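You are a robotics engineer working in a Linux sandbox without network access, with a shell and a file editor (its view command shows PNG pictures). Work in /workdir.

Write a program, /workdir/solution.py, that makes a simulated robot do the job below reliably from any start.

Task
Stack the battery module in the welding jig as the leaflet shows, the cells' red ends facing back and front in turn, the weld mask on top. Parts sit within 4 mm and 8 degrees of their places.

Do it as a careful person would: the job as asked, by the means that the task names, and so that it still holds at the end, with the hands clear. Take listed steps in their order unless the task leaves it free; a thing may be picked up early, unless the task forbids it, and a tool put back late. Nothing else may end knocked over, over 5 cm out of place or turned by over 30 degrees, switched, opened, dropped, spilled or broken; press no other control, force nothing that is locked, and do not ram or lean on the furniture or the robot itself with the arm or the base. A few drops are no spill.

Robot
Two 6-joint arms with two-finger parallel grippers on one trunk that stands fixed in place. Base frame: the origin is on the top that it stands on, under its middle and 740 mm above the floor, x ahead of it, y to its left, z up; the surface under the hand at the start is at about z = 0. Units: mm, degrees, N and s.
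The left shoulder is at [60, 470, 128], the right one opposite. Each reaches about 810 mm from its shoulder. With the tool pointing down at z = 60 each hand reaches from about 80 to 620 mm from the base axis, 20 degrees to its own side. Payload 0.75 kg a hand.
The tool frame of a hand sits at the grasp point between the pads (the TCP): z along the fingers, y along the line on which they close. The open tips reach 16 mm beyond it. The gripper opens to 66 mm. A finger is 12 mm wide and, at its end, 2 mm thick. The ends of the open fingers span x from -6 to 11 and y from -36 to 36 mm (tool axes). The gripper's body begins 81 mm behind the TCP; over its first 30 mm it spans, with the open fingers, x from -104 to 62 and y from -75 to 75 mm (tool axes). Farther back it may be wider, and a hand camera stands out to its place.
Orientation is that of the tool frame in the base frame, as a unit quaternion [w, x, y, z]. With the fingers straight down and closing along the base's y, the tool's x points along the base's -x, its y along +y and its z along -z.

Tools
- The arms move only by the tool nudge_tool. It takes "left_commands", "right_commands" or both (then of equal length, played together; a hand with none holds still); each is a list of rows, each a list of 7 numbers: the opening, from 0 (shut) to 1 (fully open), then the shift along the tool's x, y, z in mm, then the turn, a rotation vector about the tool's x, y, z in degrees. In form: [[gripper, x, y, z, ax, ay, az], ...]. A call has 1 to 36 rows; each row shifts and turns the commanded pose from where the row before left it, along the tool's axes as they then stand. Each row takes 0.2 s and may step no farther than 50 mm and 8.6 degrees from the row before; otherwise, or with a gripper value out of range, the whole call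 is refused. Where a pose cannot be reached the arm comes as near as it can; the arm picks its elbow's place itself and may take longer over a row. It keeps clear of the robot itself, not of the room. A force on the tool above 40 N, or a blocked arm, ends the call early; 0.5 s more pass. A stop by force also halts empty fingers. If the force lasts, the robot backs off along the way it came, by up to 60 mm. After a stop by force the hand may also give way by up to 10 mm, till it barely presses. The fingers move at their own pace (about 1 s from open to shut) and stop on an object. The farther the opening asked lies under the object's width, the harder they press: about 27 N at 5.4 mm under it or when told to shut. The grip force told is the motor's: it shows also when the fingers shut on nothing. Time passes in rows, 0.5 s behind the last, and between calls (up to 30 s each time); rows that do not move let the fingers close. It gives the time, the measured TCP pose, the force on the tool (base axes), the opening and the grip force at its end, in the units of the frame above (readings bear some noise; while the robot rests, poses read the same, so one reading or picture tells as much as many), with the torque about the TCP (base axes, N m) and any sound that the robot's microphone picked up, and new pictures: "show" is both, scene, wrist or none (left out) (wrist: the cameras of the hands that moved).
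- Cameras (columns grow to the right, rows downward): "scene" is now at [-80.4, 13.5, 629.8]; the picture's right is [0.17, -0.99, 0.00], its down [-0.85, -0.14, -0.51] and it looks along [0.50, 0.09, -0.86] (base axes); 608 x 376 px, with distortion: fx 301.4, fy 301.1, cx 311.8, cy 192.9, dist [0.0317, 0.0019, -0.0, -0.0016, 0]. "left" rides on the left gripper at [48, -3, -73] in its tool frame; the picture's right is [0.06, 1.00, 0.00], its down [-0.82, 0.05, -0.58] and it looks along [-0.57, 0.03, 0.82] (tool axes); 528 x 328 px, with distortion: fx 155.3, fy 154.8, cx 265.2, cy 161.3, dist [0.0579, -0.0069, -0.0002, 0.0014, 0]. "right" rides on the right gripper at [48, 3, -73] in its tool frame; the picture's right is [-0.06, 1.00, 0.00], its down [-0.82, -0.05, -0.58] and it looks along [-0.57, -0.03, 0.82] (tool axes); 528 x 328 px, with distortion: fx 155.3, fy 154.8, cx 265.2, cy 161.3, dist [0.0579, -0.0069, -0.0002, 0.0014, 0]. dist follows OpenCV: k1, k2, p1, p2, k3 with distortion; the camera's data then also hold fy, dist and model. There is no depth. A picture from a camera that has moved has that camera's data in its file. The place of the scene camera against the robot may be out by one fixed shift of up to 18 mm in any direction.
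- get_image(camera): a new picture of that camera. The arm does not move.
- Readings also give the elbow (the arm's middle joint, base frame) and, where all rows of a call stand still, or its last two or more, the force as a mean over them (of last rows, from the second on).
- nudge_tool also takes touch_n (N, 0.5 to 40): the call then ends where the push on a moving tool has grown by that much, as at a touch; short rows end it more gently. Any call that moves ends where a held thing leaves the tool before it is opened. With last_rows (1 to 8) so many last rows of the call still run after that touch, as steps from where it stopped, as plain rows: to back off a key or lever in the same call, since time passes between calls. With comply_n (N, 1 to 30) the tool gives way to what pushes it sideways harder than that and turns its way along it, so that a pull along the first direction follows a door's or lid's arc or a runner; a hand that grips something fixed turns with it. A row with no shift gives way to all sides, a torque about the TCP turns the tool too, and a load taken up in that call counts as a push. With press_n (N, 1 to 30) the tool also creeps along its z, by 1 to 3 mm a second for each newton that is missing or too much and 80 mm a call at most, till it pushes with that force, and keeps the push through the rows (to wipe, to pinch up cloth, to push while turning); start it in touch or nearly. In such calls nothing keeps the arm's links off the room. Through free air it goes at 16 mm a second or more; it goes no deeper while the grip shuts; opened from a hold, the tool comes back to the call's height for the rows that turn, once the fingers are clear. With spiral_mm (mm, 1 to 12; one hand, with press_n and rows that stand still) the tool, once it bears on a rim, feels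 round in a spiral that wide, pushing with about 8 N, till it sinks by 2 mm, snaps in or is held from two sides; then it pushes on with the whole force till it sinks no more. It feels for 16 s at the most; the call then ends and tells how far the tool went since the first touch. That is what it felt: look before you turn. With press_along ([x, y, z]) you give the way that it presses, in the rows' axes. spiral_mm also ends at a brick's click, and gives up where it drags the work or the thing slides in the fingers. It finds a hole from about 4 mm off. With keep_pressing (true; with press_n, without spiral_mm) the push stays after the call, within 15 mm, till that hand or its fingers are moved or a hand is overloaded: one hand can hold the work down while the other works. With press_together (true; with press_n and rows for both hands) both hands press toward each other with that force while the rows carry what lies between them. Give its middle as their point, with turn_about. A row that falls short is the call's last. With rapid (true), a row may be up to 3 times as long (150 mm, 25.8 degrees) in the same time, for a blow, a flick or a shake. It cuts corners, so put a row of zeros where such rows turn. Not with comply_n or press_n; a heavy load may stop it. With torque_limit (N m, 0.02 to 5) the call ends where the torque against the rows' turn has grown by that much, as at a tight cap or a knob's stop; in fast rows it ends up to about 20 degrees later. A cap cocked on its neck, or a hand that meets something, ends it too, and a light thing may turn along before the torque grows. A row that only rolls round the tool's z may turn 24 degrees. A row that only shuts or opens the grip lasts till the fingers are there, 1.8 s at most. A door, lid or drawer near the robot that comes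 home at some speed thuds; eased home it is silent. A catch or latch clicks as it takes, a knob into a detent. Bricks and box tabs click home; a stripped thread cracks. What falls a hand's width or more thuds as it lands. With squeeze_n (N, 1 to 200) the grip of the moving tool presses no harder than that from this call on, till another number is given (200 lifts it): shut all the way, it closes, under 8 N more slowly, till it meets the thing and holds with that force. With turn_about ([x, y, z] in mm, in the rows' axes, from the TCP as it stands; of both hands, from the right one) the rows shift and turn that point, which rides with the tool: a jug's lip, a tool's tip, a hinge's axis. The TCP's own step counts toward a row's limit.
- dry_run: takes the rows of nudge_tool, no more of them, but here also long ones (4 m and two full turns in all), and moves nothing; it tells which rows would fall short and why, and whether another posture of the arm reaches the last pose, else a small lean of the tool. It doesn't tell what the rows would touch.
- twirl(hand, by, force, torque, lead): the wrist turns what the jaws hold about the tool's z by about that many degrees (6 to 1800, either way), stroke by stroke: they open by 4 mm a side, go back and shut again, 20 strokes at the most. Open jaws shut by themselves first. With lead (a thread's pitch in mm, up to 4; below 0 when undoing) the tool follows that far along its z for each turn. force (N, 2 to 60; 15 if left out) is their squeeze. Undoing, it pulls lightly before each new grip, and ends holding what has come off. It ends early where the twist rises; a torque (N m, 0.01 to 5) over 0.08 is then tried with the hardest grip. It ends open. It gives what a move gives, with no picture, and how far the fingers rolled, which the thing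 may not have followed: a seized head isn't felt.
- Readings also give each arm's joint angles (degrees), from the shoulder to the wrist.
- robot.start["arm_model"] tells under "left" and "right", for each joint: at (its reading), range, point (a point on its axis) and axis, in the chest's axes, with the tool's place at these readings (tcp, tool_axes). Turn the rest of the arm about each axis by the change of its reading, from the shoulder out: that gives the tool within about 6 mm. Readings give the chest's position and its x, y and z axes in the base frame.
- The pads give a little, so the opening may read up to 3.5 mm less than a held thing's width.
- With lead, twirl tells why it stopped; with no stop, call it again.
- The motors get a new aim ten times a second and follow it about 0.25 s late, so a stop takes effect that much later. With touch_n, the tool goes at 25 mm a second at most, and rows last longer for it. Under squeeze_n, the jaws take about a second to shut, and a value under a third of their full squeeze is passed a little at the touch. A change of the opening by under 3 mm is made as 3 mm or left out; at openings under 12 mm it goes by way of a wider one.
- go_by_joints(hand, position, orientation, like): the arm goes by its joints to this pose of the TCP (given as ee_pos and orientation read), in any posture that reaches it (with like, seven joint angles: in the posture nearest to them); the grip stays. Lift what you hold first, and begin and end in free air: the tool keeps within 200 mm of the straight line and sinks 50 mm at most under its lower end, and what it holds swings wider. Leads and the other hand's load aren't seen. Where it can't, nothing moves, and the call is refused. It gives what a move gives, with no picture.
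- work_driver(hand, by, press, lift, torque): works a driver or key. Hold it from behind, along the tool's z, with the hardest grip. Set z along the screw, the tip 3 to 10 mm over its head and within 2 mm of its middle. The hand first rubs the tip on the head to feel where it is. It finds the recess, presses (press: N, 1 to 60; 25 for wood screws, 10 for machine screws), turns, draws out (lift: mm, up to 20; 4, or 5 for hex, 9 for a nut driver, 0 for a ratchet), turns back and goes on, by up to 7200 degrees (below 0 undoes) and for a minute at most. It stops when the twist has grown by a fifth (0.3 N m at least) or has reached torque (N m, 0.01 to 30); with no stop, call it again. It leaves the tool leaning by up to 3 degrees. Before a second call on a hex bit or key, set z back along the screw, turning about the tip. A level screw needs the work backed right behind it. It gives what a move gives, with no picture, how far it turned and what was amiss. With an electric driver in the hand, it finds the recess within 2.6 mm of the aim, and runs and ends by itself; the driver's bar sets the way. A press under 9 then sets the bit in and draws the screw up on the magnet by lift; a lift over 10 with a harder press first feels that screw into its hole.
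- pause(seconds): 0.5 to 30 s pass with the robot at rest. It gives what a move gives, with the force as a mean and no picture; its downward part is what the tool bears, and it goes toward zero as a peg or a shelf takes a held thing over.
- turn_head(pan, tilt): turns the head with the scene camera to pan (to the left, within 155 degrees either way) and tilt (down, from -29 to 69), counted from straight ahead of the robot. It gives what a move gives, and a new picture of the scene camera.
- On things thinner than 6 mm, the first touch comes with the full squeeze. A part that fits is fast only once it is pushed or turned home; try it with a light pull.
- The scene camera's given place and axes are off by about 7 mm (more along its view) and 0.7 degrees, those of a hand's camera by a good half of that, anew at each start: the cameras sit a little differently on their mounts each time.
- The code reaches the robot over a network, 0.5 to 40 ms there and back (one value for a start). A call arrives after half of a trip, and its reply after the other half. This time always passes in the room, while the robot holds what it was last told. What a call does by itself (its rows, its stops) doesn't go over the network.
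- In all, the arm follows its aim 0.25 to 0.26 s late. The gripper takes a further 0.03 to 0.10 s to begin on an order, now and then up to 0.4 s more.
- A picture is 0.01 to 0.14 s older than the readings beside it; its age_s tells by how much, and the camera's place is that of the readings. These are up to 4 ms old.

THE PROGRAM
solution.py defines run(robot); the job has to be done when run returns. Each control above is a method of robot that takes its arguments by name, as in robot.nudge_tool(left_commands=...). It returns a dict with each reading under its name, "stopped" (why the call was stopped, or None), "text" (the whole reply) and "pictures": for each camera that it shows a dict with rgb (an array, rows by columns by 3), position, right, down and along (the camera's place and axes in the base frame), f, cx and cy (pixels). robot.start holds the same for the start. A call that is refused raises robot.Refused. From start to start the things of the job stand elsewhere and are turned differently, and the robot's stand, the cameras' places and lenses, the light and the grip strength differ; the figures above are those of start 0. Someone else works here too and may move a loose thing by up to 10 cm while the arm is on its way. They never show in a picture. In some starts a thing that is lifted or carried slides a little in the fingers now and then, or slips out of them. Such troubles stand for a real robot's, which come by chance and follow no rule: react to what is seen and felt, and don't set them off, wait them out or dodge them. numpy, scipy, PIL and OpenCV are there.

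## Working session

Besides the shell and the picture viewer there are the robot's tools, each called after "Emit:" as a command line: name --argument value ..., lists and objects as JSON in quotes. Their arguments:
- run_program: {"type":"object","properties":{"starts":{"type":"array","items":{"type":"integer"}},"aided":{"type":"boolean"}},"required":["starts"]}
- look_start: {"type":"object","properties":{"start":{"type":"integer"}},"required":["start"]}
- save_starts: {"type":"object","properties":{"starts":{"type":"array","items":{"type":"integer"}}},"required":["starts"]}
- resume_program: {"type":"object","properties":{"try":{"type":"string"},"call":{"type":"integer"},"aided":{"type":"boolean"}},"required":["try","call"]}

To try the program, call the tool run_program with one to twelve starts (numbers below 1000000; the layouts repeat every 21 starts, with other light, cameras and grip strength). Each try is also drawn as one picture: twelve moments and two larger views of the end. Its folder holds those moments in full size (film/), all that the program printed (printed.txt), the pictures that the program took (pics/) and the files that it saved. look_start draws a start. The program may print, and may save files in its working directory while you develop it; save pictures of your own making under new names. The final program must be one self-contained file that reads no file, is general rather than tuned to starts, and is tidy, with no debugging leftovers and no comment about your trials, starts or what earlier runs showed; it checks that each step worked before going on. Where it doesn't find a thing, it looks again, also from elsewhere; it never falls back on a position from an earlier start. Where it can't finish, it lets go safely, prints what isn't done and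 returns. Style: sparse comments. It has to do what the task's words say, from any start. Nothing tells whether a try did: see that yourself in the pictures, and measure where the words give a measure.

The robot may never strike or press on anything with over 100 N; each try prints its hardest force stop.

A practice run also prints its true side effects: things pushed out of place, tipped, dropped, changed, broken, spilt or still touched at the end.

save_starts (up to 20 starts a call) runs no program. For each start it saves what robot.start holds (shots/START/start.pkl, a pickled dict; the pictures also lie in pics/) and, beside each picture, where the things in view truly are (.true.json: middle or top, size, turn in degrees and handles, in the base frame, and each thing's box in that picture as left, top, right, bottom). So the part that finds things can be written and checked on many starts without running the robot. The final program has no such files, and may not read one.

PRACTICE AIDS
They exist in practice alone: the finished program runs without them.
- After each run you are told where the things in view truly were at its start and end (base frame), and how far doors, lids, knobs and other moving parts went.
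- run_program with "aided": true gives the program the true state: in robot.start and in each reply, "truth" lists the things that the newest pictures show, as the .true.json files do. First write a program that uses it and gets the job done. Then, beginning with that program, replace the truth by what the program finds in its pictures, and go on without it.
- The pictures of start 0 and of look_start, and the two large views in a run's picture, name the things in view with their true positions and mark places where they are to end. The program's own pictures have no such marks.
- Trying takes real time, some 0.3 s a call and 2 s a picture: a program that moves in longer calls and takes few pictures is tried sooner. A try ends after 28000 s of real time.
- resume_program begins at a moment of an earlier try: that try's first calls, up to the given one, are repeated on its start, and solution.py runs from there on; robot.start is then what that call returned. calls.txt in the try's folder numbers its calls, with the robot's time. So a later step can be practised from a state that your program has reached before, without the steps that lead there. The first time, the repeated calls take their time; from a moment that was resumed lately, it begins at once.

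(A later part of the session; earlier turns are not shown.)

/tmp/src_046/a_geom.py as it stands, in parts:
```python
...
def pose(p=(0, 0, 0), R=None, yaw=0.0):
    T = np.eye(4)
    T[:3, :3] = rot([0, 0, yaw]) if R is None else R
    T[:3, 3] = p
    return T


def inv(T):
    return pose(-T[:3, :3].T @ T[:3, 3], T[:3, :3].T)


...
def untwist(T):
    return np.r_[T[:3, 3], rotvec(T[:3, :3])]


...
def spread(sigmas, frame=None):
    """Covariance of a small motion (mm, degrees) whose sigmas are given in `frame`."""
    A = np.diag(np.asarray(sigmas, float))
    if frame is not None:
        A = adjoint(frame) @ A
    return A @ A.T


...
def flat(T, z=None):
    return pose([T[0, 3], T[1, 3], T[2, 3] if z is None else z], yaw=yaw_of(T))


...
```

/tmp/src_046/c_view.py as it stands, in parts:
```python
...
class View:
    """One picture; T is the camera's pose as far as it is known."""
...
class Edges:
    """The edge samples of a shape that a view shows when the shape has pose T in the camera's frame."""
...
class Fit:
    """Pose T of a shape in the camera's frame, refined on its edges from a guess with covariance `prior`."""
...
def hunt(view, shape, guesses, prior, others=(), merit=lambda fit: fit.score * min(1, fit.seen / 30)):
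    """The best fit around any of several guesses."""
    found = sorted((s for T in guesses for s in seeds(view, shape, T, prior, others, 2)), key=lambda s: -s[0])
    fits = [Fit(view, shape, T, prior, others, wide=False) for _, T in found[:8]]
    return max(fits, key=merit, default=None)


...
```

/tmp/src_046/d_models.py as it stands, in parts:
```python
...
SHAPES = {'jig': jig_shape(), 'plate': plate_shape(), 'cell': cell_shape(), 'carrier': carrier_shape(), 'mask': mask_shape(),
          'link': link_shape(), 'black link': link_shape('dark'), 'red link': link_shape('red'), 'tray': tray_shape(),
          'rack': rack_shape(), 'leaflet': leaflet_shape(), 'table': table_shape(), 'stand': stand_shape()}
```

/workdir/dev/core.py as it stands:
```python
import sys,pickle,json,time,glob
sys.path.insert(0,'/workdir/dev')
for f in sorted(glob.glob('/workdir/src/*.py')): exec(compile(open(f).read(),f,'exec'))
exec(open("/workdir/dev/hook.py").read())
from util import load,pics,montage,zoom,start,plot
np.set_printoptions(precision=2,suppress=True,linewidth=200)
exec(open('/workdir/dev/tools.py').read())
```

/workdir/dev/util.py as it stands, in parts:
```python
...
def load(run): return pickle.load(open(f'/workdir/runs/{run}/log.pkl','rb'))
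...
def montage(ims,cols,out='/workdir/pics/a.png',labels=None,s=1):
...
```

View /workdir/pics/a.png

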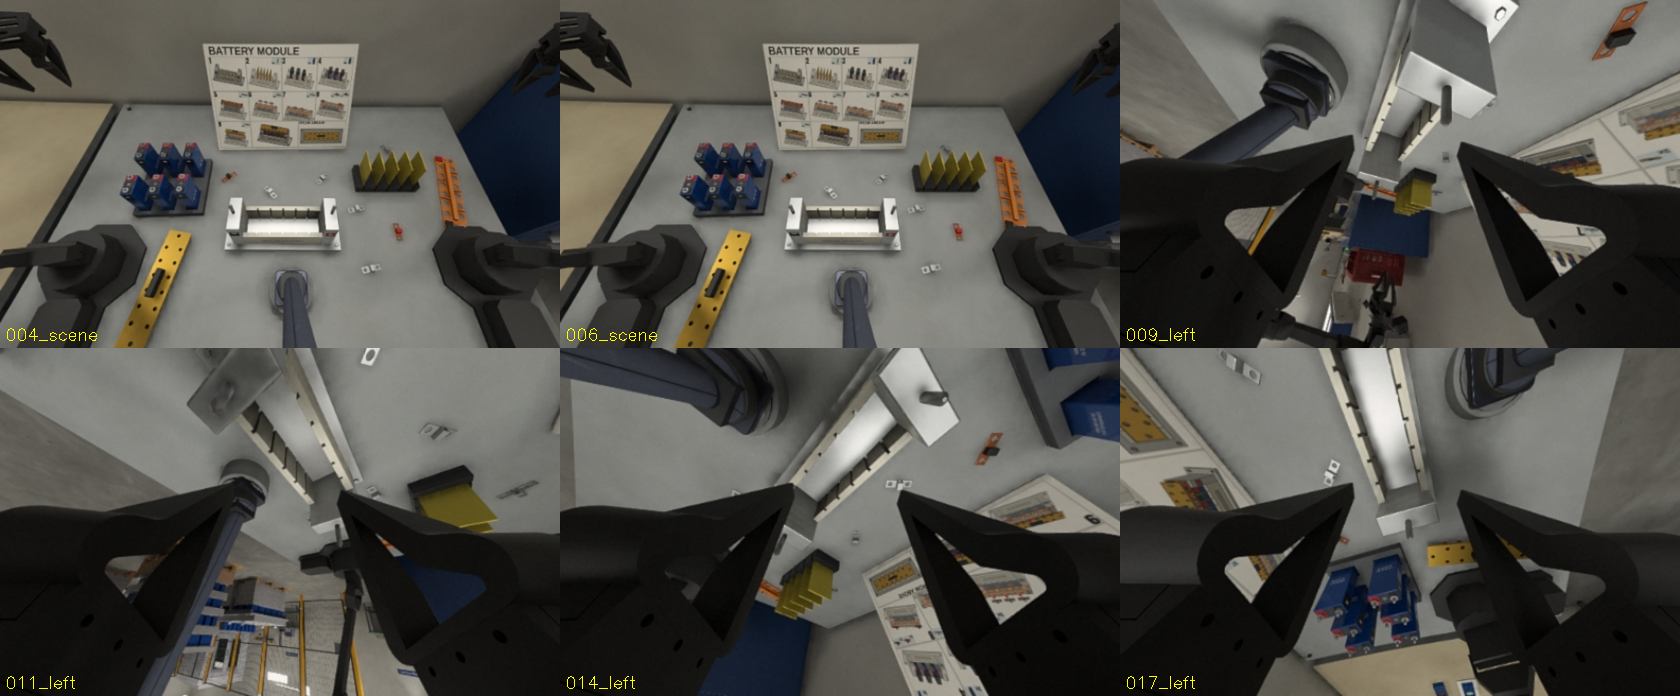

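```bash
cd /workdir/dev; cat > t_a.py <<'E'
from core import *
def rd(p): return cv2.imread(p)[:,:,::-1].copy()
def pic(p):
    d=json.load(open(p.replace('.png','.json'))); d['rgb']=rd(p); return d
R='/workdir/runs/046_start156/pics/'
view=View(pic(R+'004_scene.png'))
guesses=[inv(view.T)@pose([x,y,0]) for x in range(140,321,60) for y in range(-120,121,60)]
fit=hunt(view,SHAPES['jig'],guesses,spread([13,13,4,.5,.5,2.5]))
print(fit.score,fit.seen,untwist(view.T@fit.T))
f2=Fit(view,SHAPES['jig'],inv(view.T)@pose([148,20,0]),spread([10,10,10,.6,.6,1]));print(f2.score,f2.seen,untwist(view.T@f2.T))
ims=[]
for f in ('009_left','011_left','014_left','017_left'):
    v=View(pic(R+f+'.png'));im=rd(R+f+'.png')
    for T,c in ((pose([148,20,0]),(0,255,0)),(flat(view.T@fit.T,0),(255,0,0))):
        e=Edges(v,SHAPES['jig'],inv(v.T)@T)
        for u in e.uv: cv2.circle(im,tuple(np.round(u).astype(int).tolist()),0,c,-1)
    ims.append(im)
montage(ims,2,s=1.4)
E
python t_a.py; grep -h -E "^[0-9]+ (jig|offsets)" ../runs/04[45]_*/notes.txt | cut -c1-130 | head -40
```

```text
0.6097725551554609 252.32495945197445 [141.1   11.54  13.42   0.26  -0.16  -0.23]
0.6130696332374328 252.4317872525648 [140.85  11.63  14.21   0.33  -0.18  -0.19]
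3 jig 0.54 221.03 [231.2 -19.   -0.3   0.3   0.2   0.5]
15 offsets left 5 [ 0.7 -0.6  0.3 -0.4 -0.2  1.5] [243.6 -29.2  -0.1  -0.    0.   -0.2]
26 offsets right 5 [ 0.9  0.3 -0.6 -1.2  0.1  1.5] [246.4 -29.2  -0.2   0.    0.    0.2]
3 jig 0.63 267.87 [151.4 -36.5   1.1  -0.7  -0.3   0.5]
13 offsets left 4 [-1.  -0.4 -0.   0.2  3.1  1.9] [145.5 -28.   -0.1  -0.   -0.    0.6]
22 offsets right 4 [ 1.8  0.5 -0.5 -3.3 -0.9  3.1] [147.1 -29.7  -0.1  -0.   -0.    0.7]
3 jig 0.33 250.10 [235.6 -35.4   0.4   0.3  -0.6   0.8]
15 offsets left 5 [ 1.3 -0.3  0.1 -0.5 -1.7  3.5] [245.  -32.2  -0.   -0.    0.   -0.3]
26 offsets right 5 [-1.2 -0.5  0.2  2.3  1.  -2.8] [246.9 -30.4  -0.1   0.    0.   -0.2]
3 jig 0.53 240.13 [249.3  75.1   6.    0.2  -0.1  -0. ]
15 offsets left 5 [ 0.4 -0.2 -0.1 -1.1 -0.8  0.9] [250.2  71.1  -0.1  -0.   -0.   -0.1]
26 offsets right 5 [ 0.7  0.1 -0.6 -2.1  0.1 -2.6] [248.6  68.7  -0.2  -0.   -0.   -0.2]
3 jig 0.57 231.84 [198.  -72.    3.8  -0.   -0.3   0.2]
13 offsets left 4 [-0.1 -0.6  0.2  0.1 -0.2 -1.5] [199.5 -77.3  -0.    0.   -0.    0. ]
24 offsets right 5 [ 0.6  0.4 -0.9 -0.9  0.2 -6.7] [198.5 -79.   -0.1   0.   -0.    0.1]
3 jig 0.66 290.50 [192.2 -27.4 -16.7   0.2  -0.2   0.3]
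13 offsets left 4 [-0.3 -0.5 -0.1  1.4  2.9 -4.3] [188.4 -30.   -0.1   0.   -0.    0.1]
22 offsets right 4 [-0.2 -0.6 -0.1  2.   1.5  2.7] [190.9 -29.1  -0.1   0.   -0.    0.4]
3 jig 0.58 255.98 [250.8  13.4   1.9   0.1  -0.2   0.5]
15 offsets left 5 [ 0.4  0.  -0.5 -0.9  0.4  0.4] [248.3  20.4  -0.1  -0.   -0.    0.1]
26 offsets right 5 [ 0.3 -0.3 -0.2 -0.2 -1.4  4.9] [250.4  20.7  -0.2  -0.   -0.    0.4]
3 jig 0.60 287.42 [242.7 -20.4   1.8   0.2   0.2   0.4]
15 offsets left 5 [-2.  -0.7  0.2  3.2  3.5 -3. ] [243.2 -27.7  -0.1  -0.    0.    0.5]
26 offsets right 5 [ 0.4  0.2 -0.5  0.1  1.   1.7] [243.1 -28.2  -0.2  -0.   -0.    0.5]
3 jig 0.58 272.06 [267.4  13.2   6.5  -0.8  -0.3   0.6]
15 offsets left 5 [-2.5  0.3 -1.1  1.4  4.2  0.6] [251.9  22.5  -0.1  -0.   -0.    1.1]
26 offsets right 4 [-0.7  0.9 -0.7  0.6  1.9  1.3] [245.9  18.7   0.   -0.   -0.    0.6]
3 jig 0.55 253.44 [247.1 -15.9  -2.3   0.5   0.1  -1.1]
15 offsets left 5 [-0.5 -0.9  0.3  0.2  2.3 -0.7] [241.8 -26.8  -0.1  -0.   -0.   -0.4]
26 offsets right 5 [ 1.6  1.  -1.  -4.2  2.3  1.1] [240.7 -30.3  -0.3   0.   -0.   -0.2]
3 jig 0.57 233.81 [255.4  79.4  -1.2  -0.1   0.1   0.1]
15 offsets left 5 [-1.6 -0.3 -0.4  2.6 -0.2  3.5] [255.5  70.3  -0.1  -0.   -0.    0.2]
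26 offsets right 5 [-1.9 -0.3 -0.3  3.7  0.7 -2.1] [253.2  69.7  -0.2   0.   -0.   -0.1]
3 jig 0.49 213.39 [260.8  60.9   6.8  -0.3  -0.4   0.2]
15 offsets left 5 [-0.9 -0.2 -0.4  2.5 -0.4  4. ] [252.3  68.1  -0.1  -0.   -0.    0. ]
26 offsets right 5 [-1.8 -0.3 -0.1  3.7  0.7 -2.1] [252.3  69.1  -0.1  -0.   -0.   -0. ]
3 jig 0.51 260.06 [265.7  65.   -0.1  -0.   -0.3  -0.6]
15 offsets left 5 [ 0.7  0.4 -0.8 -2.7 -1.5  2.1] [256.6  70.5  -0.1  -0.   -0.   -0.4]
26 offsets right 5 [-1.8 -0.3 -0.   2.1  1.5 -2.9] [252.9  68.   -0.2   0.   -0.   -0.8]
3 jig 0.55 230.48 [250.8  58.   -0.5  -0.5  -0.3   0.4]
```

View /workdir/pics/a.png

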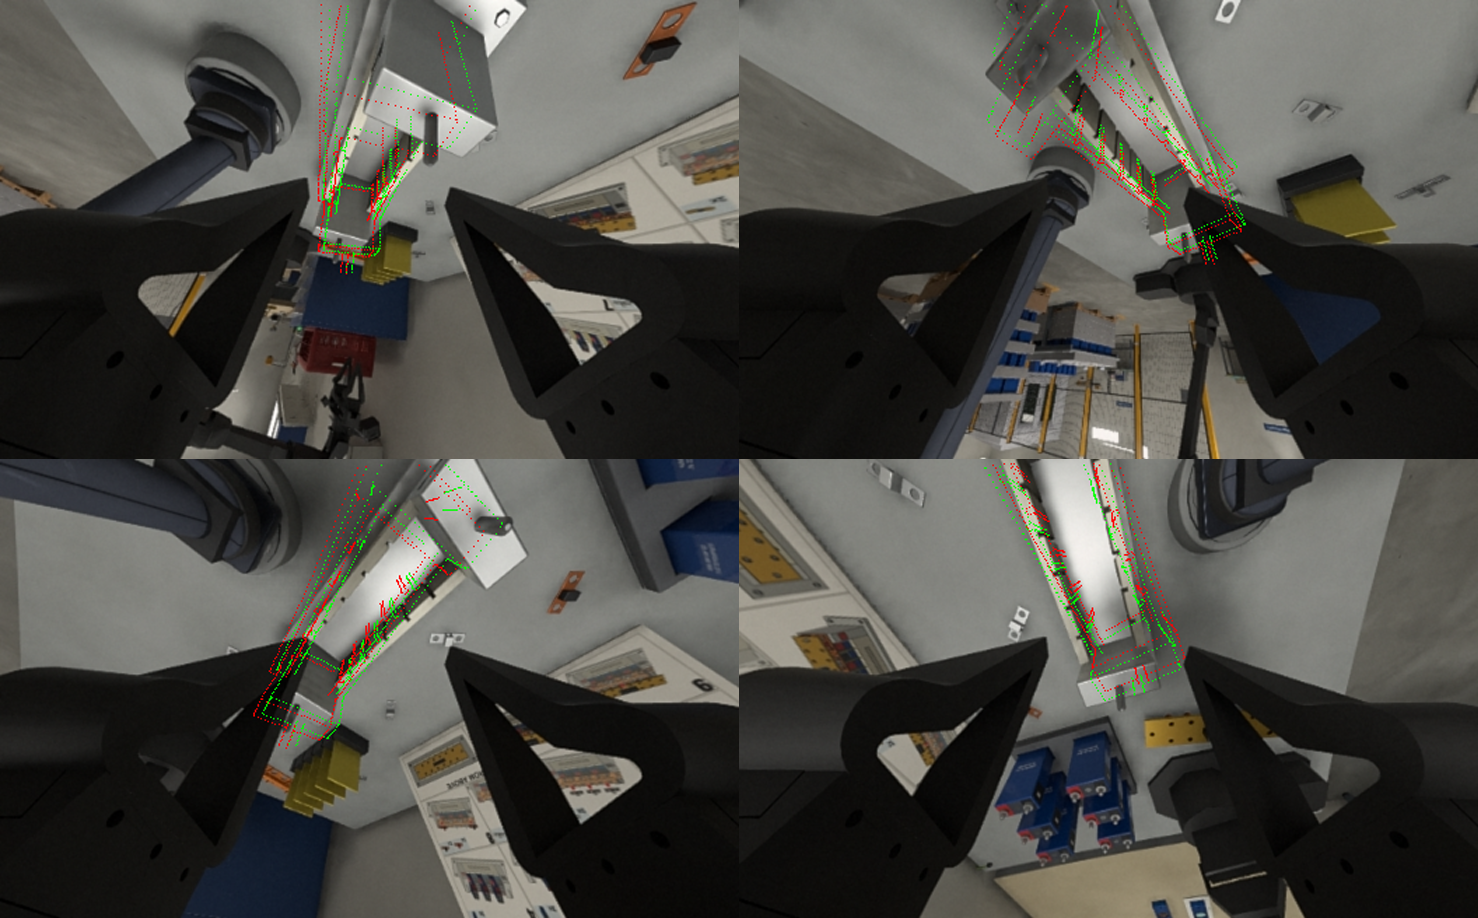

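```bash
cd /workdir; wc -l src/*.py; cat src/h_rig.py
```

```text
   116 src/a_geom.py
   111 src/b_shape.py
   293 src/c_view.py
   294 src/d_models.py
   117 src/e_kin.py
   281 src/f_arm.py
   347 src/g_world.py
   254 src/h_rig.py
   580 src/i_job.py
  2393 total


# ---------------------------------------------------------------- moving about and finding things

class Rig:
    """The robot in its surroundings."""

    def __init__(self, robot):
        self.robot = robot
        self.world = World(robot)
        self.belief, self.arms = self.world.belief, self.world.arms
        self.body, self.tested = Room(self.world), {}
        self.jig, self.todo = None, []

    def cramped(self, arm, q):
        return q[2] > 136 or self.body.clearance(arm.chain.fk(q), WIDE_HAND, floor=False) < 35

    def barred(self, arm, joints):
        """Which of these joint positions the robot would refuse as too near its own body."""
        return arm.refused(joints) if any(self.cramped(arm, q) for q in joints) else np.zeros(len(joints), bool)

    def squeeze(self, arm, tool, rise, width):
        """The cost of how near the robot's own body is on the way down to a pose of the tool."""
        key = (arm.hand, *np.round(tool[:3, 3] / 3), *np.round(tool[:3, :2].ravel() * 20), rise // 3, width)
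        if key not in self.tested:
            self.clear_for(arm)
            # A dry run reckons with the fingers as they stand.
            if not arm.held and not width - 3 < arm.width < width + 12:
                self.park(arm)
                arm.set_opening(width)
            way = min((np.r_[body - tool[:2, 3], 0] for body in (0, arm.shoulder[:2])), key=norm)
            poses = [pose(nearer * unit(way)) @ raised(tool, h) for nearer in (2, 8) for h in (rise, rise / 2, 0)]
            joints = list(itertools.takewhile(lambda q: q is not None, map(arm.joints_for, poses)))
            free = np.argmax([*arm.refused(joints), True]) if joints else 0
            self.tested[key] = 1 if free == 6 else 6 if free >= 3 else np.inf
        return self.tested[key]

    def clearance(self, arm):
        """The least gap round a hand and its load, as a function of the tool's pose."""
        room = Room(self.world)
        if not arm.held:
            balls = hand_balls(max(arm.width, arm.opening))
            return lambda T: room.clearance(T, balls)
        load = shape_balls(arm.held.shape, self.belief[arm.held])
        balls = np.concatenate([hand_balls(arm.width), load])
        return lambda T: min(room.clearance(T, balls), foot_gap(apply(T, load[:, :3])).min())

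    def drive(self, arm, T):
        goal = arm.joints_for(T)
        if goal is None:
            raise Trouble('a pose is out of reach')

        def wary(joints):
            """Between its ends, a route should still be free with the elbow folded a little more."""
            away = np.minimum(*(np.abs(joints - end).max(1) for end in (arm.q, goal)))
            return self.barred(arm, joints + np.outer(np.minimum(away / 5, 3), np.eye(6)[2]))

        clearance = self.clearance(arm)
        way = route(arm, goal, clearance, wary) or route(arm, goal, clearance, lambda joints: self.barred(arm, joints))
        if not way:
            raise Trouble('there is no clear way')
        arm.travel(way)

    def park(self, arm):
        if not arm.parked:
            self.drive(arm, pose([330, arm.shoulder[1], 320], rot([0, -10, 0]) @ DOWN))
            arm.parked = True

    def clear_for(self, arm):
        for other in self.arms:
            if other is not arm:
                self.park(other)

    def go(self, arm, T):
        self.clear_for(arm)
        arm.parked = False
        self.drive(arm, T)

    def vantage(self, arm, point, heading, slant, distances, margin=35):
        """A pose in free air from which the hand's camera sees the point, or None."""
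        room, turn = Room(self.world), rot([0, 0, heading])
        for distance in distances:
            for lean in (slant - 10, slant - 20, slant):
                T = pose(point + turn @ rot([0, -slant, 0]) @ [0, 0, distance], turn @ rot([0, -lean, 0]) @ DOWN)
                T = T @ pose(-MOUNT[arm.hand][:3, 3])
                q = arm.joints_for(T)
                if q is not None and q[2] > 25 and room.clearance(T, WIDE_HAND) > margin and not self.cramped(arm, q):
                    return T

    def side_views(self, arm, point):
        """The other hand's picture along the jig of what this hand holds, if it has room for one."""
        other = next(a for a in self.arms if a is not arm)
        if other.parked:
            headings = yaw_of(self.belief[self.jig]) - np.sign(other.shoulder[1]) * np.array([82, 70])
            poses = [self.vantage(other, point, heading, 54, (320, 350)) for heading in headings]
            poses = [T for T in poses if T is not None]
            if not poses:
                return []
            other.parked, other.opening = False, OPEN
            self.drive(other, poses[0])
        view, balls = other.look(), hand_balls(arm.width)
        for part in (balls[balls[:, 3] == 0], balls[balls[:, 3] > 0]):
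            fill_hull(view.hidden, view.pixels(apply(arm.tool(), part[:, :3])), 1)
        return [view] if self.world.see(view, self.jig, .3) else []

    def overview(self, pan=0.0, tilt=58.0):
        for arm in self.arms:
            with contextlib.suppress(Trouble):
                self.park(arm)
        view = self.world.head.look(pan, tilt)
        if self.jig:
            self.world.see(view, self.jig, .25)
        return view

    def close_view(self, point, distances, unlike=()):
        """A hand's picture of a point on the table, from another side than the views `unlike`, or None."""
        around = apply(pose(point), [(x, y, 3) for x in (-20, 20) for y in (-20, 20)])
        ways = []
        for arm in (a for a in self.arms if not a.held):
            way = point[:2] - arm.shoulder[:2]
            for turn in (0, 45, -45, 90, -90, 140, -140):
                for slant in (0, -15, 15, 30, 45):
                    T = self.vantage(arm, point, np.degrees(np.arctan2(way[1], way[0])) + turn, slant, distances, 25)
                    if T is not None:
                        eye = apply(T, MOUNT[arm.hand][:3, 3])
                        hidden = sum(blocked(apply(inv(B), eye), apply(inv(B), around), t.shape.boxes).sum()
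                                     for t in self.world.known() for B in [self.world.where(t)])
                        alike = sum(max(0, .8 - norm(unit(eye - point) - unit(view.T[:3, 3] - point))) for view in unlike)
                        awkward = abs(turn) / 6 + abs(slant) / 2 + norm(way) / 20
                        ways.append((norm(eye - point) + 60 * hidden + 500 * alike + awkward, arm, T))
                if ways and min(w[0] for w in ways) < distances[0] + 45:
                    break
        for _, arm, T in sorted(ways, key=lambda w: w[0])[:3]:
            with contextlib.suppress(Trouble):
                self.go(arm, T)
                arm.set_opening(OPEN)
                return arm.look()

    def landmark(self, kind, xs, ys, sigmas):
        """Finds a thing by its outline with the head, from any of these rough places; returns it and the picture."""
        for pan, tilt in ((0, 58), (10, 50), (-10, 66), (-10, 45)):
            view = self.overview(pan, tilt)
            guesses = [inv(view.T) @ pose([x, y, 0]) for x in xs for y in ys]
            fit = hunt(view, SHAPES[kind], guesses, spread([13, 13, 4, .5, .5, sigmas[5]]))
            note(kind, fit.score, fit.seen, untwist(view.T @ fit.T))  #dev
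            if fit and fit.score > .33:
                thing = self.world.add(kind, flat(view.T @ fit.T, 0), sigmas)
                self.world.see(view, thing, .25)
                return thing, view
        raise Trouble(f'the {kind} was not found')

    def survey(self):
        world = self.world
        for arm in self.arms:
            world.see_fingers(arm.view(self.robot.start['pictures'][arm.hand]))
        across = range(-120, 121, 60)
        self.jig, _ = self.landmark('jig', range(140, 321, 60), across, [15, 15, .3, .05, .05, 2.5])
        self.landmark('leaflet', range(380, 621, 60), across, [15, 15, 2, .3, .3, 3])
        table, view = self.landmark('table', range(560, 861, 60), across, [15, 15, 2, .2, .2, 1.5])
        x, y = self.belief[table][:2, 3]
        world.area = (x - TABLE_DEPTH + 20, x - 25, y - TABLE_HALF + 22, y + TABLE_HALF - 22)
        for kind in ('tray', 'rack', 'carrier', 'mask'):
            thing = world.add(kind)
            if thing.shape.holds:
                part, spots, z = thing.shape.holds
                for x, y in spots:
                    world.add(part, pose([x, y, z]), [1.2, 1.2, .5, .7, .7, 1.5], thing)
            score, T = sweep(view, thing.shape.marks, world.area, range(0, thing.shape.period, 4))[0]
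            note('sweep', kind, score, untwist(T))  #dev
            if score > .25:
                world.locate(thing, T, ROUGH)
                thing.lost = not world.see(view, thing, .3)
        for kind in ('link',) * 4 + LINKS:
            world.add(kind)
        for arm in self.arms:
            self.calibrate(arm)
        with contextlib.suppress(Trouble):
            self.search([t for t in world.things if t.lost and t.kind not in LINKS])
            self.search([t for t in world.things if t.lost], limit=3)

    def calibrate(self, arm):
        """Learns the errors of an arm's joints from views of the jig."""
        side, seen = np.sign(arm.shoulder[1]), 0
        for heading, slant in ((-80, 38), (-140, 28), (-60, 12), (0, 35), (60, 5)):
            point = apply(self.belief[self.jig], [0, side * 50, 50])
            T = self.vantage(arm, point, side * heading, slant, (250, 280, 310))
            with contextlib.suppress(Trouble):
                if T is not None:
                    self.go(arm, T)
                    seen += self.world.see(arm.look(), self.jig)
        note('offsets', arm.hand, seen, self.belief[arm.offset], untwist(self.belief[self.jig]))  #dev
        if not seen:
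            raise Trouble(f'the {arm.hand} hand does not see the jig')

    def views(self, near):
        """Pictures to search in: of the place `near`, from the head, then from the hands all over the table."""
        if near is not None:
            yield self.close_view(np.r_[near[:2], 0], (240, 280))
        yield self.overview()
        jig = self.belief[self.jig][:2, 3]
        holders = [self.world.where(t)[:2, 3] for t in self.world.known() if t.shape.holds]
        behind = [point + 130 * unit(point) for point in holders]
        grid = [(self.world.area[1] - depth, y) for y in (-480, -240, 0, 240, 480) for depth in (190, 410, 630)]
        for point in [jig + [125, 70], jig + [125, -70], *behind, *grid]:
            if Room(self.world).clearance(pose([*point, 10]), np.zeros((1, 4)), floor=False) > 0:
                yield self.close_view(np.r_[point, 0], (230, 270, 320))
        for pan, tilt in ((0, 69), (15, 50), (-15, 50)):
            yield self.overview(pan, tilt)

    def search(self, things, near=None, limit=None):
        """Looks till these things are all known."""
        world, tried = self.world, []
        views = itertools.islice(self.views(near), limit)
        while any(t.lost for t in things):
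            view = next(views, False)
            if view is False:
                return
            kinds = {t.kind: t for t in things if t.lost and view}
            leads = [(score, kind, T) for kind, t in kinds.items()
                     for score, T in world.leads(view, t, count=7 if kind == 'link' else 2)]
            note('leads', *(f'{k} {s:.2f} {T[:2, 3]}' for s, k, T in leads if s > .1))  #dev
            for score, kind, T in sorted(leads, key=lambda lead: -lead[0]):
                thing = next((t for t in things if t.lost and t.kind == kind), None)
                taken = [world.where(t)[:2, 3] for t in world.known() if t.kind in LINKS] + [p for k, p in tried if k == kind]
                if thing and score > .22 and all(norm(T[:2, 3] - p) > 25 for p in taken):
                    tried.append((kind, T[:2, 3]))
                    tumbled = thing.shape.skin and (thing.handled or not thing.shape.marks)
                    (self.examine if tumbled else self.inspect)(thing, T)

    def inspect(self, thing, T):
        """Follows up a lead to a flat thing with close views."""
        views = []
        for _ in range(1 + thing.handled):
            view = self.close_view(T[:3, 3], (150, 180, 210, 250) if thing.kind in LINKS else (220, 250, 280, 320), views)
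            scored = self.world.leads(view, thing, square(T[:3, 3], 40), 2) if view else ()
            leads = [lead for score, lead in scored if score > .15]
            if not leads or any(self.world.confirm(view, thing, lead) for lead in leads):
                return
            views.append(view)

    def examine(self, thing, T):
        """Follows up a lead to a part that may lie in any way, with views from three sides."""
        shape, views = thing.shape, []
        distances = (250, 290, 330, 220) if shape.overturns else (220, 250, 280, 320)
        for _ in range(3):
            view = self.close_view(apply(T, shape.middle), distances, views)
            if view:
                views.append(view)
                area = square(apply(T, shape.middle), shape.foot.max() + 80)
                score, T = self.world.tumble(views, thing, area)
            if not views or score < .15:
                return
        others = [self.world.tumble(views[k:] + views[:k], thing, area)[1] for k in range(1, len(views))]
        self.world.pin_down(views, thing, [T, *others])
```

```bash
cd /workdir; cat src/g_world.py
```

```text
# ---------------------------------------------------------------- what is where

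NOISE = spread([.15, .15, .25, .1, .1, .08])
SURE = np.zeros((6, 6))
ROUGH = [8, 8, .5, .2, .2, 4]
LINKS = ('link', 'black link', 'red link')
BOX_EDGES = [(a, a | bit) for a in range(8) for bit in (1, 2, 4) if not a & bit]
NO_KNOB = [(x, y, 15, 'orange', 1) for x in (-4, 0, 4) for y in (-2, 2)]


def swung(angle, pads=PADS):
    return pads @ pose(R=rot([0, angle, 0])) @ inv(pads)


def shifted(near, pads, doubt):
    """The fit of a held thing that has moved down, along the pads or round them, if that explains the picture much better."""
    moves = [(down, 0, 0) for down in range(-6, 19, 4)] + [(0, along, 0) for along in (-6, -3, 3, 6)]
    moves += [(down, 0, swing) for down in (-5, 0) for swing in (-15, -10, -5, 5, 10, 15)]
    if near.score < near.shape.need:
        moves += itertools.product(range(-8, 29, 4), range(-12, 13, 3), range(-18, 19, 6))
    ahead = pads[:3, 0] * [1, 1, 0]
    guesses = [near.guess @ swung(swing, pads) @ pose(along * ahead - [0, 0, down]) for down, along, swing in moves]
    fit = hunt(near.view, near.shape, guesses, near.prior + doubt, near.others, Fit.evidence)
    gain = .15 if near.shape in [SHAPES[kind] for kind in LINKS] else .04
    if fit and fit.score > max(near.score + gain, .4) and fit.evidence() > near.evidence() + .07 * near.seen:
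        return fit


class Thing:
    """Its pose is kept in the frame of the arm that holds it, else of the base it rests in, else of the robot."""

    def __init__(self, kind, base=None):
        self.kind, self.shape = kind, SHAPES[kind]
        self.holder, self.base, self.place, self.haunts, self.tried = None, base, None, [], []
        self.lost = self.done = self.handled = False


class World:
    def __init__(self, robot):
        self.belief = Belief()
        self.arms = [Arm(robot, hand, self.belief) for hand in ('left', 'right')]
        self.head = Head(robot, self.belief)
        self.things, self.area = [], None
        self.stand = self.add('stand', np.eye(4), np.zeros(6))

    def add(self, kind, T=None, sigmas=ROUGH, base=None):
        thing = Thing(kind, base)
        self.things.append(thing)
        self.locate(thing, np.eye(4) if T is None else T, sigmas, base)
        thing.lost = T is None
        return thing

    def locate(self, thing, T, sigmas, base=None):
        thing.base, thing.lost = base, False
        self.belief.set(thing, T, spread(sigmas))

    def lay(self, thing, T):
        """Takes a thing to lie on the table at about this pose."""
        self.locate(thing, T, np.zeros(6))
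        self.belief.loosen(thing, spread([2, 2, .5, .3, .3, 2], pose(R=T[:3, :3].T)))

    def known(self):
        return [t for t in self.things if not t.lost and not (t.base and t.base.lost)]

    def where(self, thing):
        T = self.belief[thing]
        return thing.holder.tool() @ T if thing.holder else self.belief[thing.base] @ T if thing.base else T

    def in_the_way(self, view, thing, T):
        """The other things that may hide a thing at pose T in the camera's frame, in that frame."""
        def extent(shape, pose_):
            X = apply(pose_, shape.corners.reshape(-1, 3))
            return (X[:, :2] / np.maximum(X[:, 2:], 1)).min(0), (X[:, :2] / np.maximum(X[:, 2:], 1)).max(0)
        low, high = extent(thing.shape, T)
        found = []
        for other in self.things:
            if other is not thing and other.kind != 'table' and (other in self.known() or other.base is thing):
                To = T @ self.belief[other] if other.base is thing else inv(view.T) @ self.where(other)
                a, b = extent(other.shape, To)
                if (a < high + .1).all() and (b > low - .1).all():
                    found.append((other.shape, To))
        return found

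    def match(self, view, thing, doubt=SURE, shape=None):
        """The fit of a thing where it is expected, with some added doubt."""
        belief, source, own = self.belief, view.source, thing.holder is view.source
        C, terms = (belief[source.mount], [(source.mount, np.eye(6))]) if own else source.camera(view)
        T = inv(C) @ (belief[thing] if own else self.where(thing))
        terms = [(key, -adjoint(inv(T)) @ block) for key, block in terms]
        terms += thing.holder.sway(thing.holder.q, thing) if thing.holder and not own else [(thing, np.eye(6))]
        H = belief.matrix(terms + ([(thing.base, adjoint(inv(belief[thing])))] if thing.base else []))
        others = () if shape else self.in_the_way(view, thing, T)
        return H, Fit(view, shape or thing.shape, T, H @ belief.cov @ H.T + doubt + NOISE, others)

    def see(self, view, thing, need=None, doubt=SURE, shape=None):
        """Whether the thing is where it is expected; if so, all estimates learn from it."""
        H, fit = self.match(view, thing, doubt, shape)
        note_fit(view, thing, fit)  #dev
        if fit.score < (need or thing.shape.need) or fit.seen < 8:
            return False
        # An empty seat has much the same edges as a link, but shows the carrier in place of the knob.
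        if thing.base and thing.kind in LINKS and likeness(view, NO_KNOB, view.T @ fit.T) > .6:
            return False
        self.belief.loosen(thing, doubt)
        self.belief.update(H, fit.prior, untwist(inv(fit.guess) @ fit.T), fit.cov)
        view.T = view.source.camera(view)[0]
        return True

    def see_either(self, view, thing, doubt, wide):
        """The same, but with the wide doubt where that explains the picture much better."""
        near, far = (self.match(view, thing, d)[1] for d in (doubt, wide))
        return self.see(view, thing, doubt=wide if far.evidence() > near.evidence() + .07 * near.seen else doubt)

    def mistaken(self, view, thing):
        """Mends the estimate, and says so, if a part fits the picture better turned round or shifted by a pitch."""
        fit, shape = self.match(view, thing)[1], thing.shape
        moves = [(pose([0, y, 0]), .05) for y in shape.repeats if y] + [(pose(yaw=180), .02)] * (shape.period == 360)
        gains = [Fit(view, shape, fit.T @ move, fit.prior, fit.others, wide=False).score - fit.score - margin
                 for move, margin in moves]
        if max(gains, default=0) > 0:
            note('  mistaken', thing.kind, fit.score, np.array(gains) * 100)  #dev
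            self.locate(thing, self.belief[thing] @ moves[np.argmax(gains)][0], [1, 1, .5, .5, .5, 1], thing.base)
            return True

    def see_held(self, views, thing):
        """Sees how a thing sits in the fingers, allowing that it has slid or swung round the pads."""
        held = self.belief[thing]
        pads = inv(held) @ PADS
        steady, loose = spread([.3, .05, .3, .05, .4, .1], pads), spread([.7, .2, 1.3, .3, 1.5, .3], pads)
        nears = [self.match(view, thing, steady)[1] for view in views]
        moves = []
        for near, far in ((near, shifted(near, pads, loose)) for near in nears):
            if far:
                move = inv(near.guess) @ far.T
                others = [Fit(n.view, n.shape, n.guess @ move, n.prior + loose / 2, n.others).evidence() - n.evidence()
                          for n in nears if n is not near]
                moves.append((far.evidence() - near.evidence() + sum(others) - .05 * sum(n.seen for n in nears), move))
                note('  shifted', thing.kind, near.view.source.hand, near.score, far.score, untwist(inv(pads) @ move @ pads), others, moves[-1][0])  #dev
        gain, move = max(moves, key=lambda m: m[0], default=(0, None))
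        if gain > 0:
            self.belief.set(thing, held @ move, spread([1, .4, 1, .6, 1.2, .6], inv(held @ move) @ PADS))
        return any([self.see(view, thing, thing.shape.need - .07, steady / len(views)) for view in views])

    def see_fingers(self, view):
        fingers = Thing('stand')
        fingers.holder = view.source
        self.belief.set(fingers, np.eye(4), np.zeros((6, 6)))
        hidden, view.hidden = view.hidden, np.zeros_like(view.hidden)
        found = self.see(view, fingers, .4, shape=finger_shape(view.width))
        view.hidden = hidden
        return found

    def uncovered(self, view, things):
        """Where the picture shows none of these things."""
        cover = np.zeros((view.h, view.w), np.uint8)
        for thing in (t for t in things if t.kind != 'table'):
            for box in apply(inv(view.T) @ self.where(thing), thing.shape.corners):
                X = np.concatenate([np.linspace(box[a], box[b], 8) for a, b in BOX_EDGES])
                X = X[X[:, 2] > 10]
                if len(X) > 2:
                    fill_hull(cover, view.project(X), 1)
        return 1 - np.maximum(cv2.dilate(cover, np.ones((5, 5))), view.hidden).astype(np.float32)

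    def relief(self):
        """A function that tells how far sets of points must and may be raised to rest on the table or on the known things."""
        heights, corner, pitch = np.zeros((500, 400), np.float32), np.array([-200, -750]), 3
        boxes = [box for t in self.known() for box in apply(self.where(t), t.shape.corners)]
        for box in sorted(boxes, key=lambda box: box[:, 2].max()):
            fill_hull(heights, (box[:, :2] - corner) / pitch, box[:, 2].max())
        bounds = np.maximum(cv2.erode(heights, np.ones((3, 3))) - 15, 0), cv2.dilate(heights, np.ones((7, 7))) + 3
        return lambda X: [(View.sample(bound, (X[..., :2] - corner) / pitch) - X[..., 2]).max(1) for bound in bounds]

    def marks(self, thing):
        """The coloured marks of a thing; of a holder, with the parts that are still in it."""
        inside = [self.belief[t][:2, 3] for t in self.things if t.base is thing]
        return [m for m in thing.shape.marks if not thing.shape.holds or m[2] <= thing.shape.top
                or any(abs(m[1] - y) < 16 and abs(m[0] - x) < 45 for x, y in inside)]

    def tumble(self, views, thing, area=None):
        """The likeliest pose of a lost part, which may lie in any way, and its score."""
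        def within(view, area, height, margin):
            x, y, _ = view.on_level(np.argwhere(np.ones((view.h, view.w)))[:, ::-1], height).T.reshape(3, view.h, view.w)
            return (x > area[0] - margin) * (x < area[1] + margin) * (y > area[2] - margin) * (y < area[3] + margin)

        maps = []
        for view in views:
            # A colour counts unless another thing may have it, and its lack counts unless another thing may hide it.
            own = self.uncovered(view, [t for t in self.known() if t.kind in (thing.kind, 'stand', 'leaflet', 'mask')])
            own *= within(view, self.area, 0, 15) * within(view, area or self.area, 40, 50)
            bare = self.uncovered(view, [t for t in self.known() if t.shape.top > 35])
            frame = np.pad(np.ones((view.h - 2, view.w - 2)), 1)
            tint = view.filled if thing.shape.overturns else view.tint
            tints = {name: tint(name) for name in {patch[2] for patch in thing.shape.skin}}
            maps.append({name: cv2.GaussianBlur(t * own - (1 - t) * bare, (0, 0), 1.5) * frame for name, t in tints.items()})
        self.maps = maps  #dev
        return tumble(views, maps, thing.shape, self.relief())

    def pin_down(self, views, thing, poses):
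        """Takes a lost part as found if its edges show in two of the views near one of these rough poses."""
        shape, middle = thing.shape, pose(thing.shape.middle)

        def fits(T, sigmas=(3,) * 6, views=views):
            self.locate(thing, T, np.zeros(6))
            self.belief.loosen(thing, spread(sigmas, middle))
            return [self.match(view, thing)[1] for view in views]

        def best(poses):
            return max(poses, key=lambda T: sum(fit.evidence() for fit in fits(T)))

        flips = FLIPS[:2 + 2 * shape.overturns:360 // shape.period]
        moves = [move for e in (-1, 1) for move in (pose([0, e * PITCH, 0]), pose(R=rot([0, e * 12, 0])))]
        poses = [T @ middle @ pose(R=flip) @ inv(middle) for T in poses for flip in flips]
        for _ in range(2 * shape.overturns):
            refined = [fit.view.T @ fit.T for T in poses for fit in fits(T, (4, 4, 6, 2, 7, 2)) if fit.evidence() > 10]
            T = best(refined or poses)
            poses = [T, *(T @ middle @ move @ inv(middle) for move in moves)]
        each = np.array([fit.evidence() for fit in fits(best(poses))])
        thing.lost = (each > 10).sum() < 2 or not [k for k in np.argsort(-each) if self.see(views[k], thing)]
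        note('  tumble', len(poses), each, thing.lost, apply(self.belief[thing], thing.shape.middle), self.belief[thing][2, :3])  #dev
        T, lying = self.belief[thing], shape.toppled(self.belief[thing])
        if not thing.lost and (upright(lying) or not shape.overturns) and np.abs(apply(T - lying, shape.corners)).max() < 4.5:
            self.lay(thing, lying)

    def leads(self, view, thing, area=None, count=1):
        """Where on the table the picture suggests a lost thing, with scores."""
        if not thing.shape.marks:
            return [self.tumble([view], thing, area)]
        yaws = range(0, thing.shape.period, 15 if thing.kind in LINKS else 4)
        return sweep(view, self.marks(thing), area or self.area, yaws, self.uncovered(view, self.known()), count)

    def confirm(self, view, thing, T):
        """Takes a lost thing as found if a hand's picture shows its edges and colours near pose T."""
        turns = (-24, -12, 0, 12, 24) if thing.kind in LINKS else (0,)
        found = []
        for k, rest in enumerate(thing.shape.rests if thing.handled else thing.shape.rests[:1]):
            guesses = [inv(view.T) @ T @ pose(yaw=turn + back) @ rest for turn in turns for back in (0, 180)[:1 + (k > 0)]]
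            doubt = spread([4, 4, 1.5, .5, .5, 4], inv(rest))
            fit = hunt(view, thing.shape, guesses, doubt, self.in_the_way(view, thing, inv(view.T) @ T @ rest))
            if fit and fit.seen > 50:
                note('  confirm', thing.kind, k, fit.score, fit.seen, likeness(view, self.marks(thing), flat(view.T @ fit.T @ inv(rest), 0)), untwist(view.T @ fit.T @ inv(rest)))  #dev
                found.append((fit.score, flat(view.T @ fit.T @ inv(rest), 0), rest))
        score, T, rest = max(found, key=lambda f: f[0], default=(0, T, None))
        if score < .42 or likeness(view, self.marks(thing), T) < (.35 if upright(rest) else .15):
            return False
        self.lay(thing, T @ rest)
        thing.lost = not self.see(view, thing, .36)
        return not thing.lost


class Room:
    """The boxes that a hand and its load must keep clear of."""

    def __init__(self, world, without=(), extra=()):
        shapes = [*((t.shape, world.where(t)) for t in world.known() if not t.holder and t not in without), *extra]
        frames = np.array([T @ pose(box.mean(0)) for shape, T in shapes for box in shape.boxes])
        self.half = np.concatenate([shape.boxes[:, 1] - shape.boxes[:, 0] for shape, _ in shapes]) / 2
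        self.centre, self.axes, self.size = frames[:, :3, 3], frames[:, :3, :3], norm(self.half, 1)

    def clearance(self, T, balls, floor=True):
        X = apply(T, balls[:, :3])
        low, high = X.min(0) - 45, X.max(0) + 45
        near = norm(self.centre - np.clip(self.centre, low, high), 1) < self.size
        gap = (X[:, 2] - balls[:, 3]).min() if floor else 40.0
        if near.any():
            axes = self.axes[near].transpose(2, 0, 1)
            local = (axes @ X.T - (axes * self.centre[near]).sum(2, keepdims=True)).astype(np.float32)
            d = np.abs(local) - self.half[near].T[:, :, None].astype(np.float32)
            gap = min(gap, (np.sqrt((np.maximum(d, 0) ** 2).sum(0)) + np.minimum(d.max(0), 0) - balls[:, 3]).min())
        return min(gap, 40.0)


def shape_balls(shape, T=np.eye(4)):
    """Points all over a shape at pose T."""
    grids = [np.meshgrid(*(np.linspace(a, b, int((b - a) / 12) + 2) for a, b in box.T)) for box in shape.boxes]
    X = apply(T, np.concatenate([np.stack(grid, -1).reshape(-1, 3) for grid in grids]))
    return np.c_[X, np.zeros(len(X))]


def route(arm, goal, clearance, barred):
    """A short way in joint space from the arm's place to the goal that keeps well clear of everything, or None."""
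    error = arm.error(goal)

    def gap(q):
        return clearance(arm.chain.fk(q + error))

    nodes, least = [arm.q, goal], min(7, gap(arm.q) - 1.5, gap(goal) - 1.5)
    for q in (arm.q, goal):
        T = arm.tool(q)
        inward = unit(np.r_[arm.shoulder[:2] - T[:2, 3], 0])
        shifts = [(0, 0, z) for z in (40, 90, 150)] + [(x, 0, z) for x in (-90, 90) for z in (10, 70)]
        shifts += [inward * r + [0, 0, z] for r, z in ((40, 40), (70, 0), (70, 90), (140, 60), (140, 140), (-70, 90))]
        nodes += [n for n in (arm.joints_for(pose(s) @ T, q) for s in shifts) if n is not None]
        nodes.append(np.array([q[0], -5, 74, 0, 111, q[5]]))
    random = np.random.default_rng(0)

    def freedom(q):
        return gap(q) + .1 * arm.chain.fk(q)[2, 3]

    def climb(q):
        """Small random steps out of a narrow place."""
        for step in random.normal(size=(250, 6)) * [3, 3, 4, 2, 4, 4]:
            new = q + step
            if arm.chain.allows(new) and min(gap(new), gap(q + step / 2)) > least and freedom(new) > freedom(q):
                q = new
                yield q

    for _ in range(3):
        way = shortest(nodes, [arm.chain.fk(q)[:3, 3] for q in nodes], gap, least, barred)
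        if way:
            return way
        nodes += [*list(climb(arm.q))[:40:2], *list(climb(goal))[:40:2]]


def shortest(nodes, places, gap, least, barred):
    """The cheapest way from the first node to the second, with a toll on narrow gaps."""
    def length(i, j):
        return max(norm(places[i] - places[j]), 2.5 * np.abs(nodes[i] - nodes[j]).max())

    def toll(i, j):
        n, total = int(length(i, j) / 12) + 1, 0.0
        for k in sorted(range(1, n + 1), key=lambda k: (k * .618) % 1):
            room = gap(nodes[i] + (nodes[j] - nodes[i]) * k / n)
            if room < least:
                return np.inf
            total += max(0, 30 - room) ** 2 / 6
        return np.inf if barred(np.linspace(nodes[i], nodes[j], min(n, 30) + 1)[1:]).any() else total

    queue, came = [(0.0, 0.0, 0, 0, True)], {}
    while queue:
        guess, cost, i, j, checked = heapq.heappop(queue)
        if j in came or guess == np.inf:
            continue
        if not checked:
            extra = toll(i, j)
            heapq.heappush(queue, (guess + extra, cost + extra, i, j, True))
            continue
        came[j] = i
        if j == 1:
            way = [1]
            while came[way[-1]]:
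                way.append(came[way[-1]])
            return [nodes[k] for k in reversed(way)]
        for k in set(range(len(nodes))) - set(came):
            c = cost + length(j, k) + 15
            heapq.heappush(queue, (c + length(k, 1), c, j, k, False))
```

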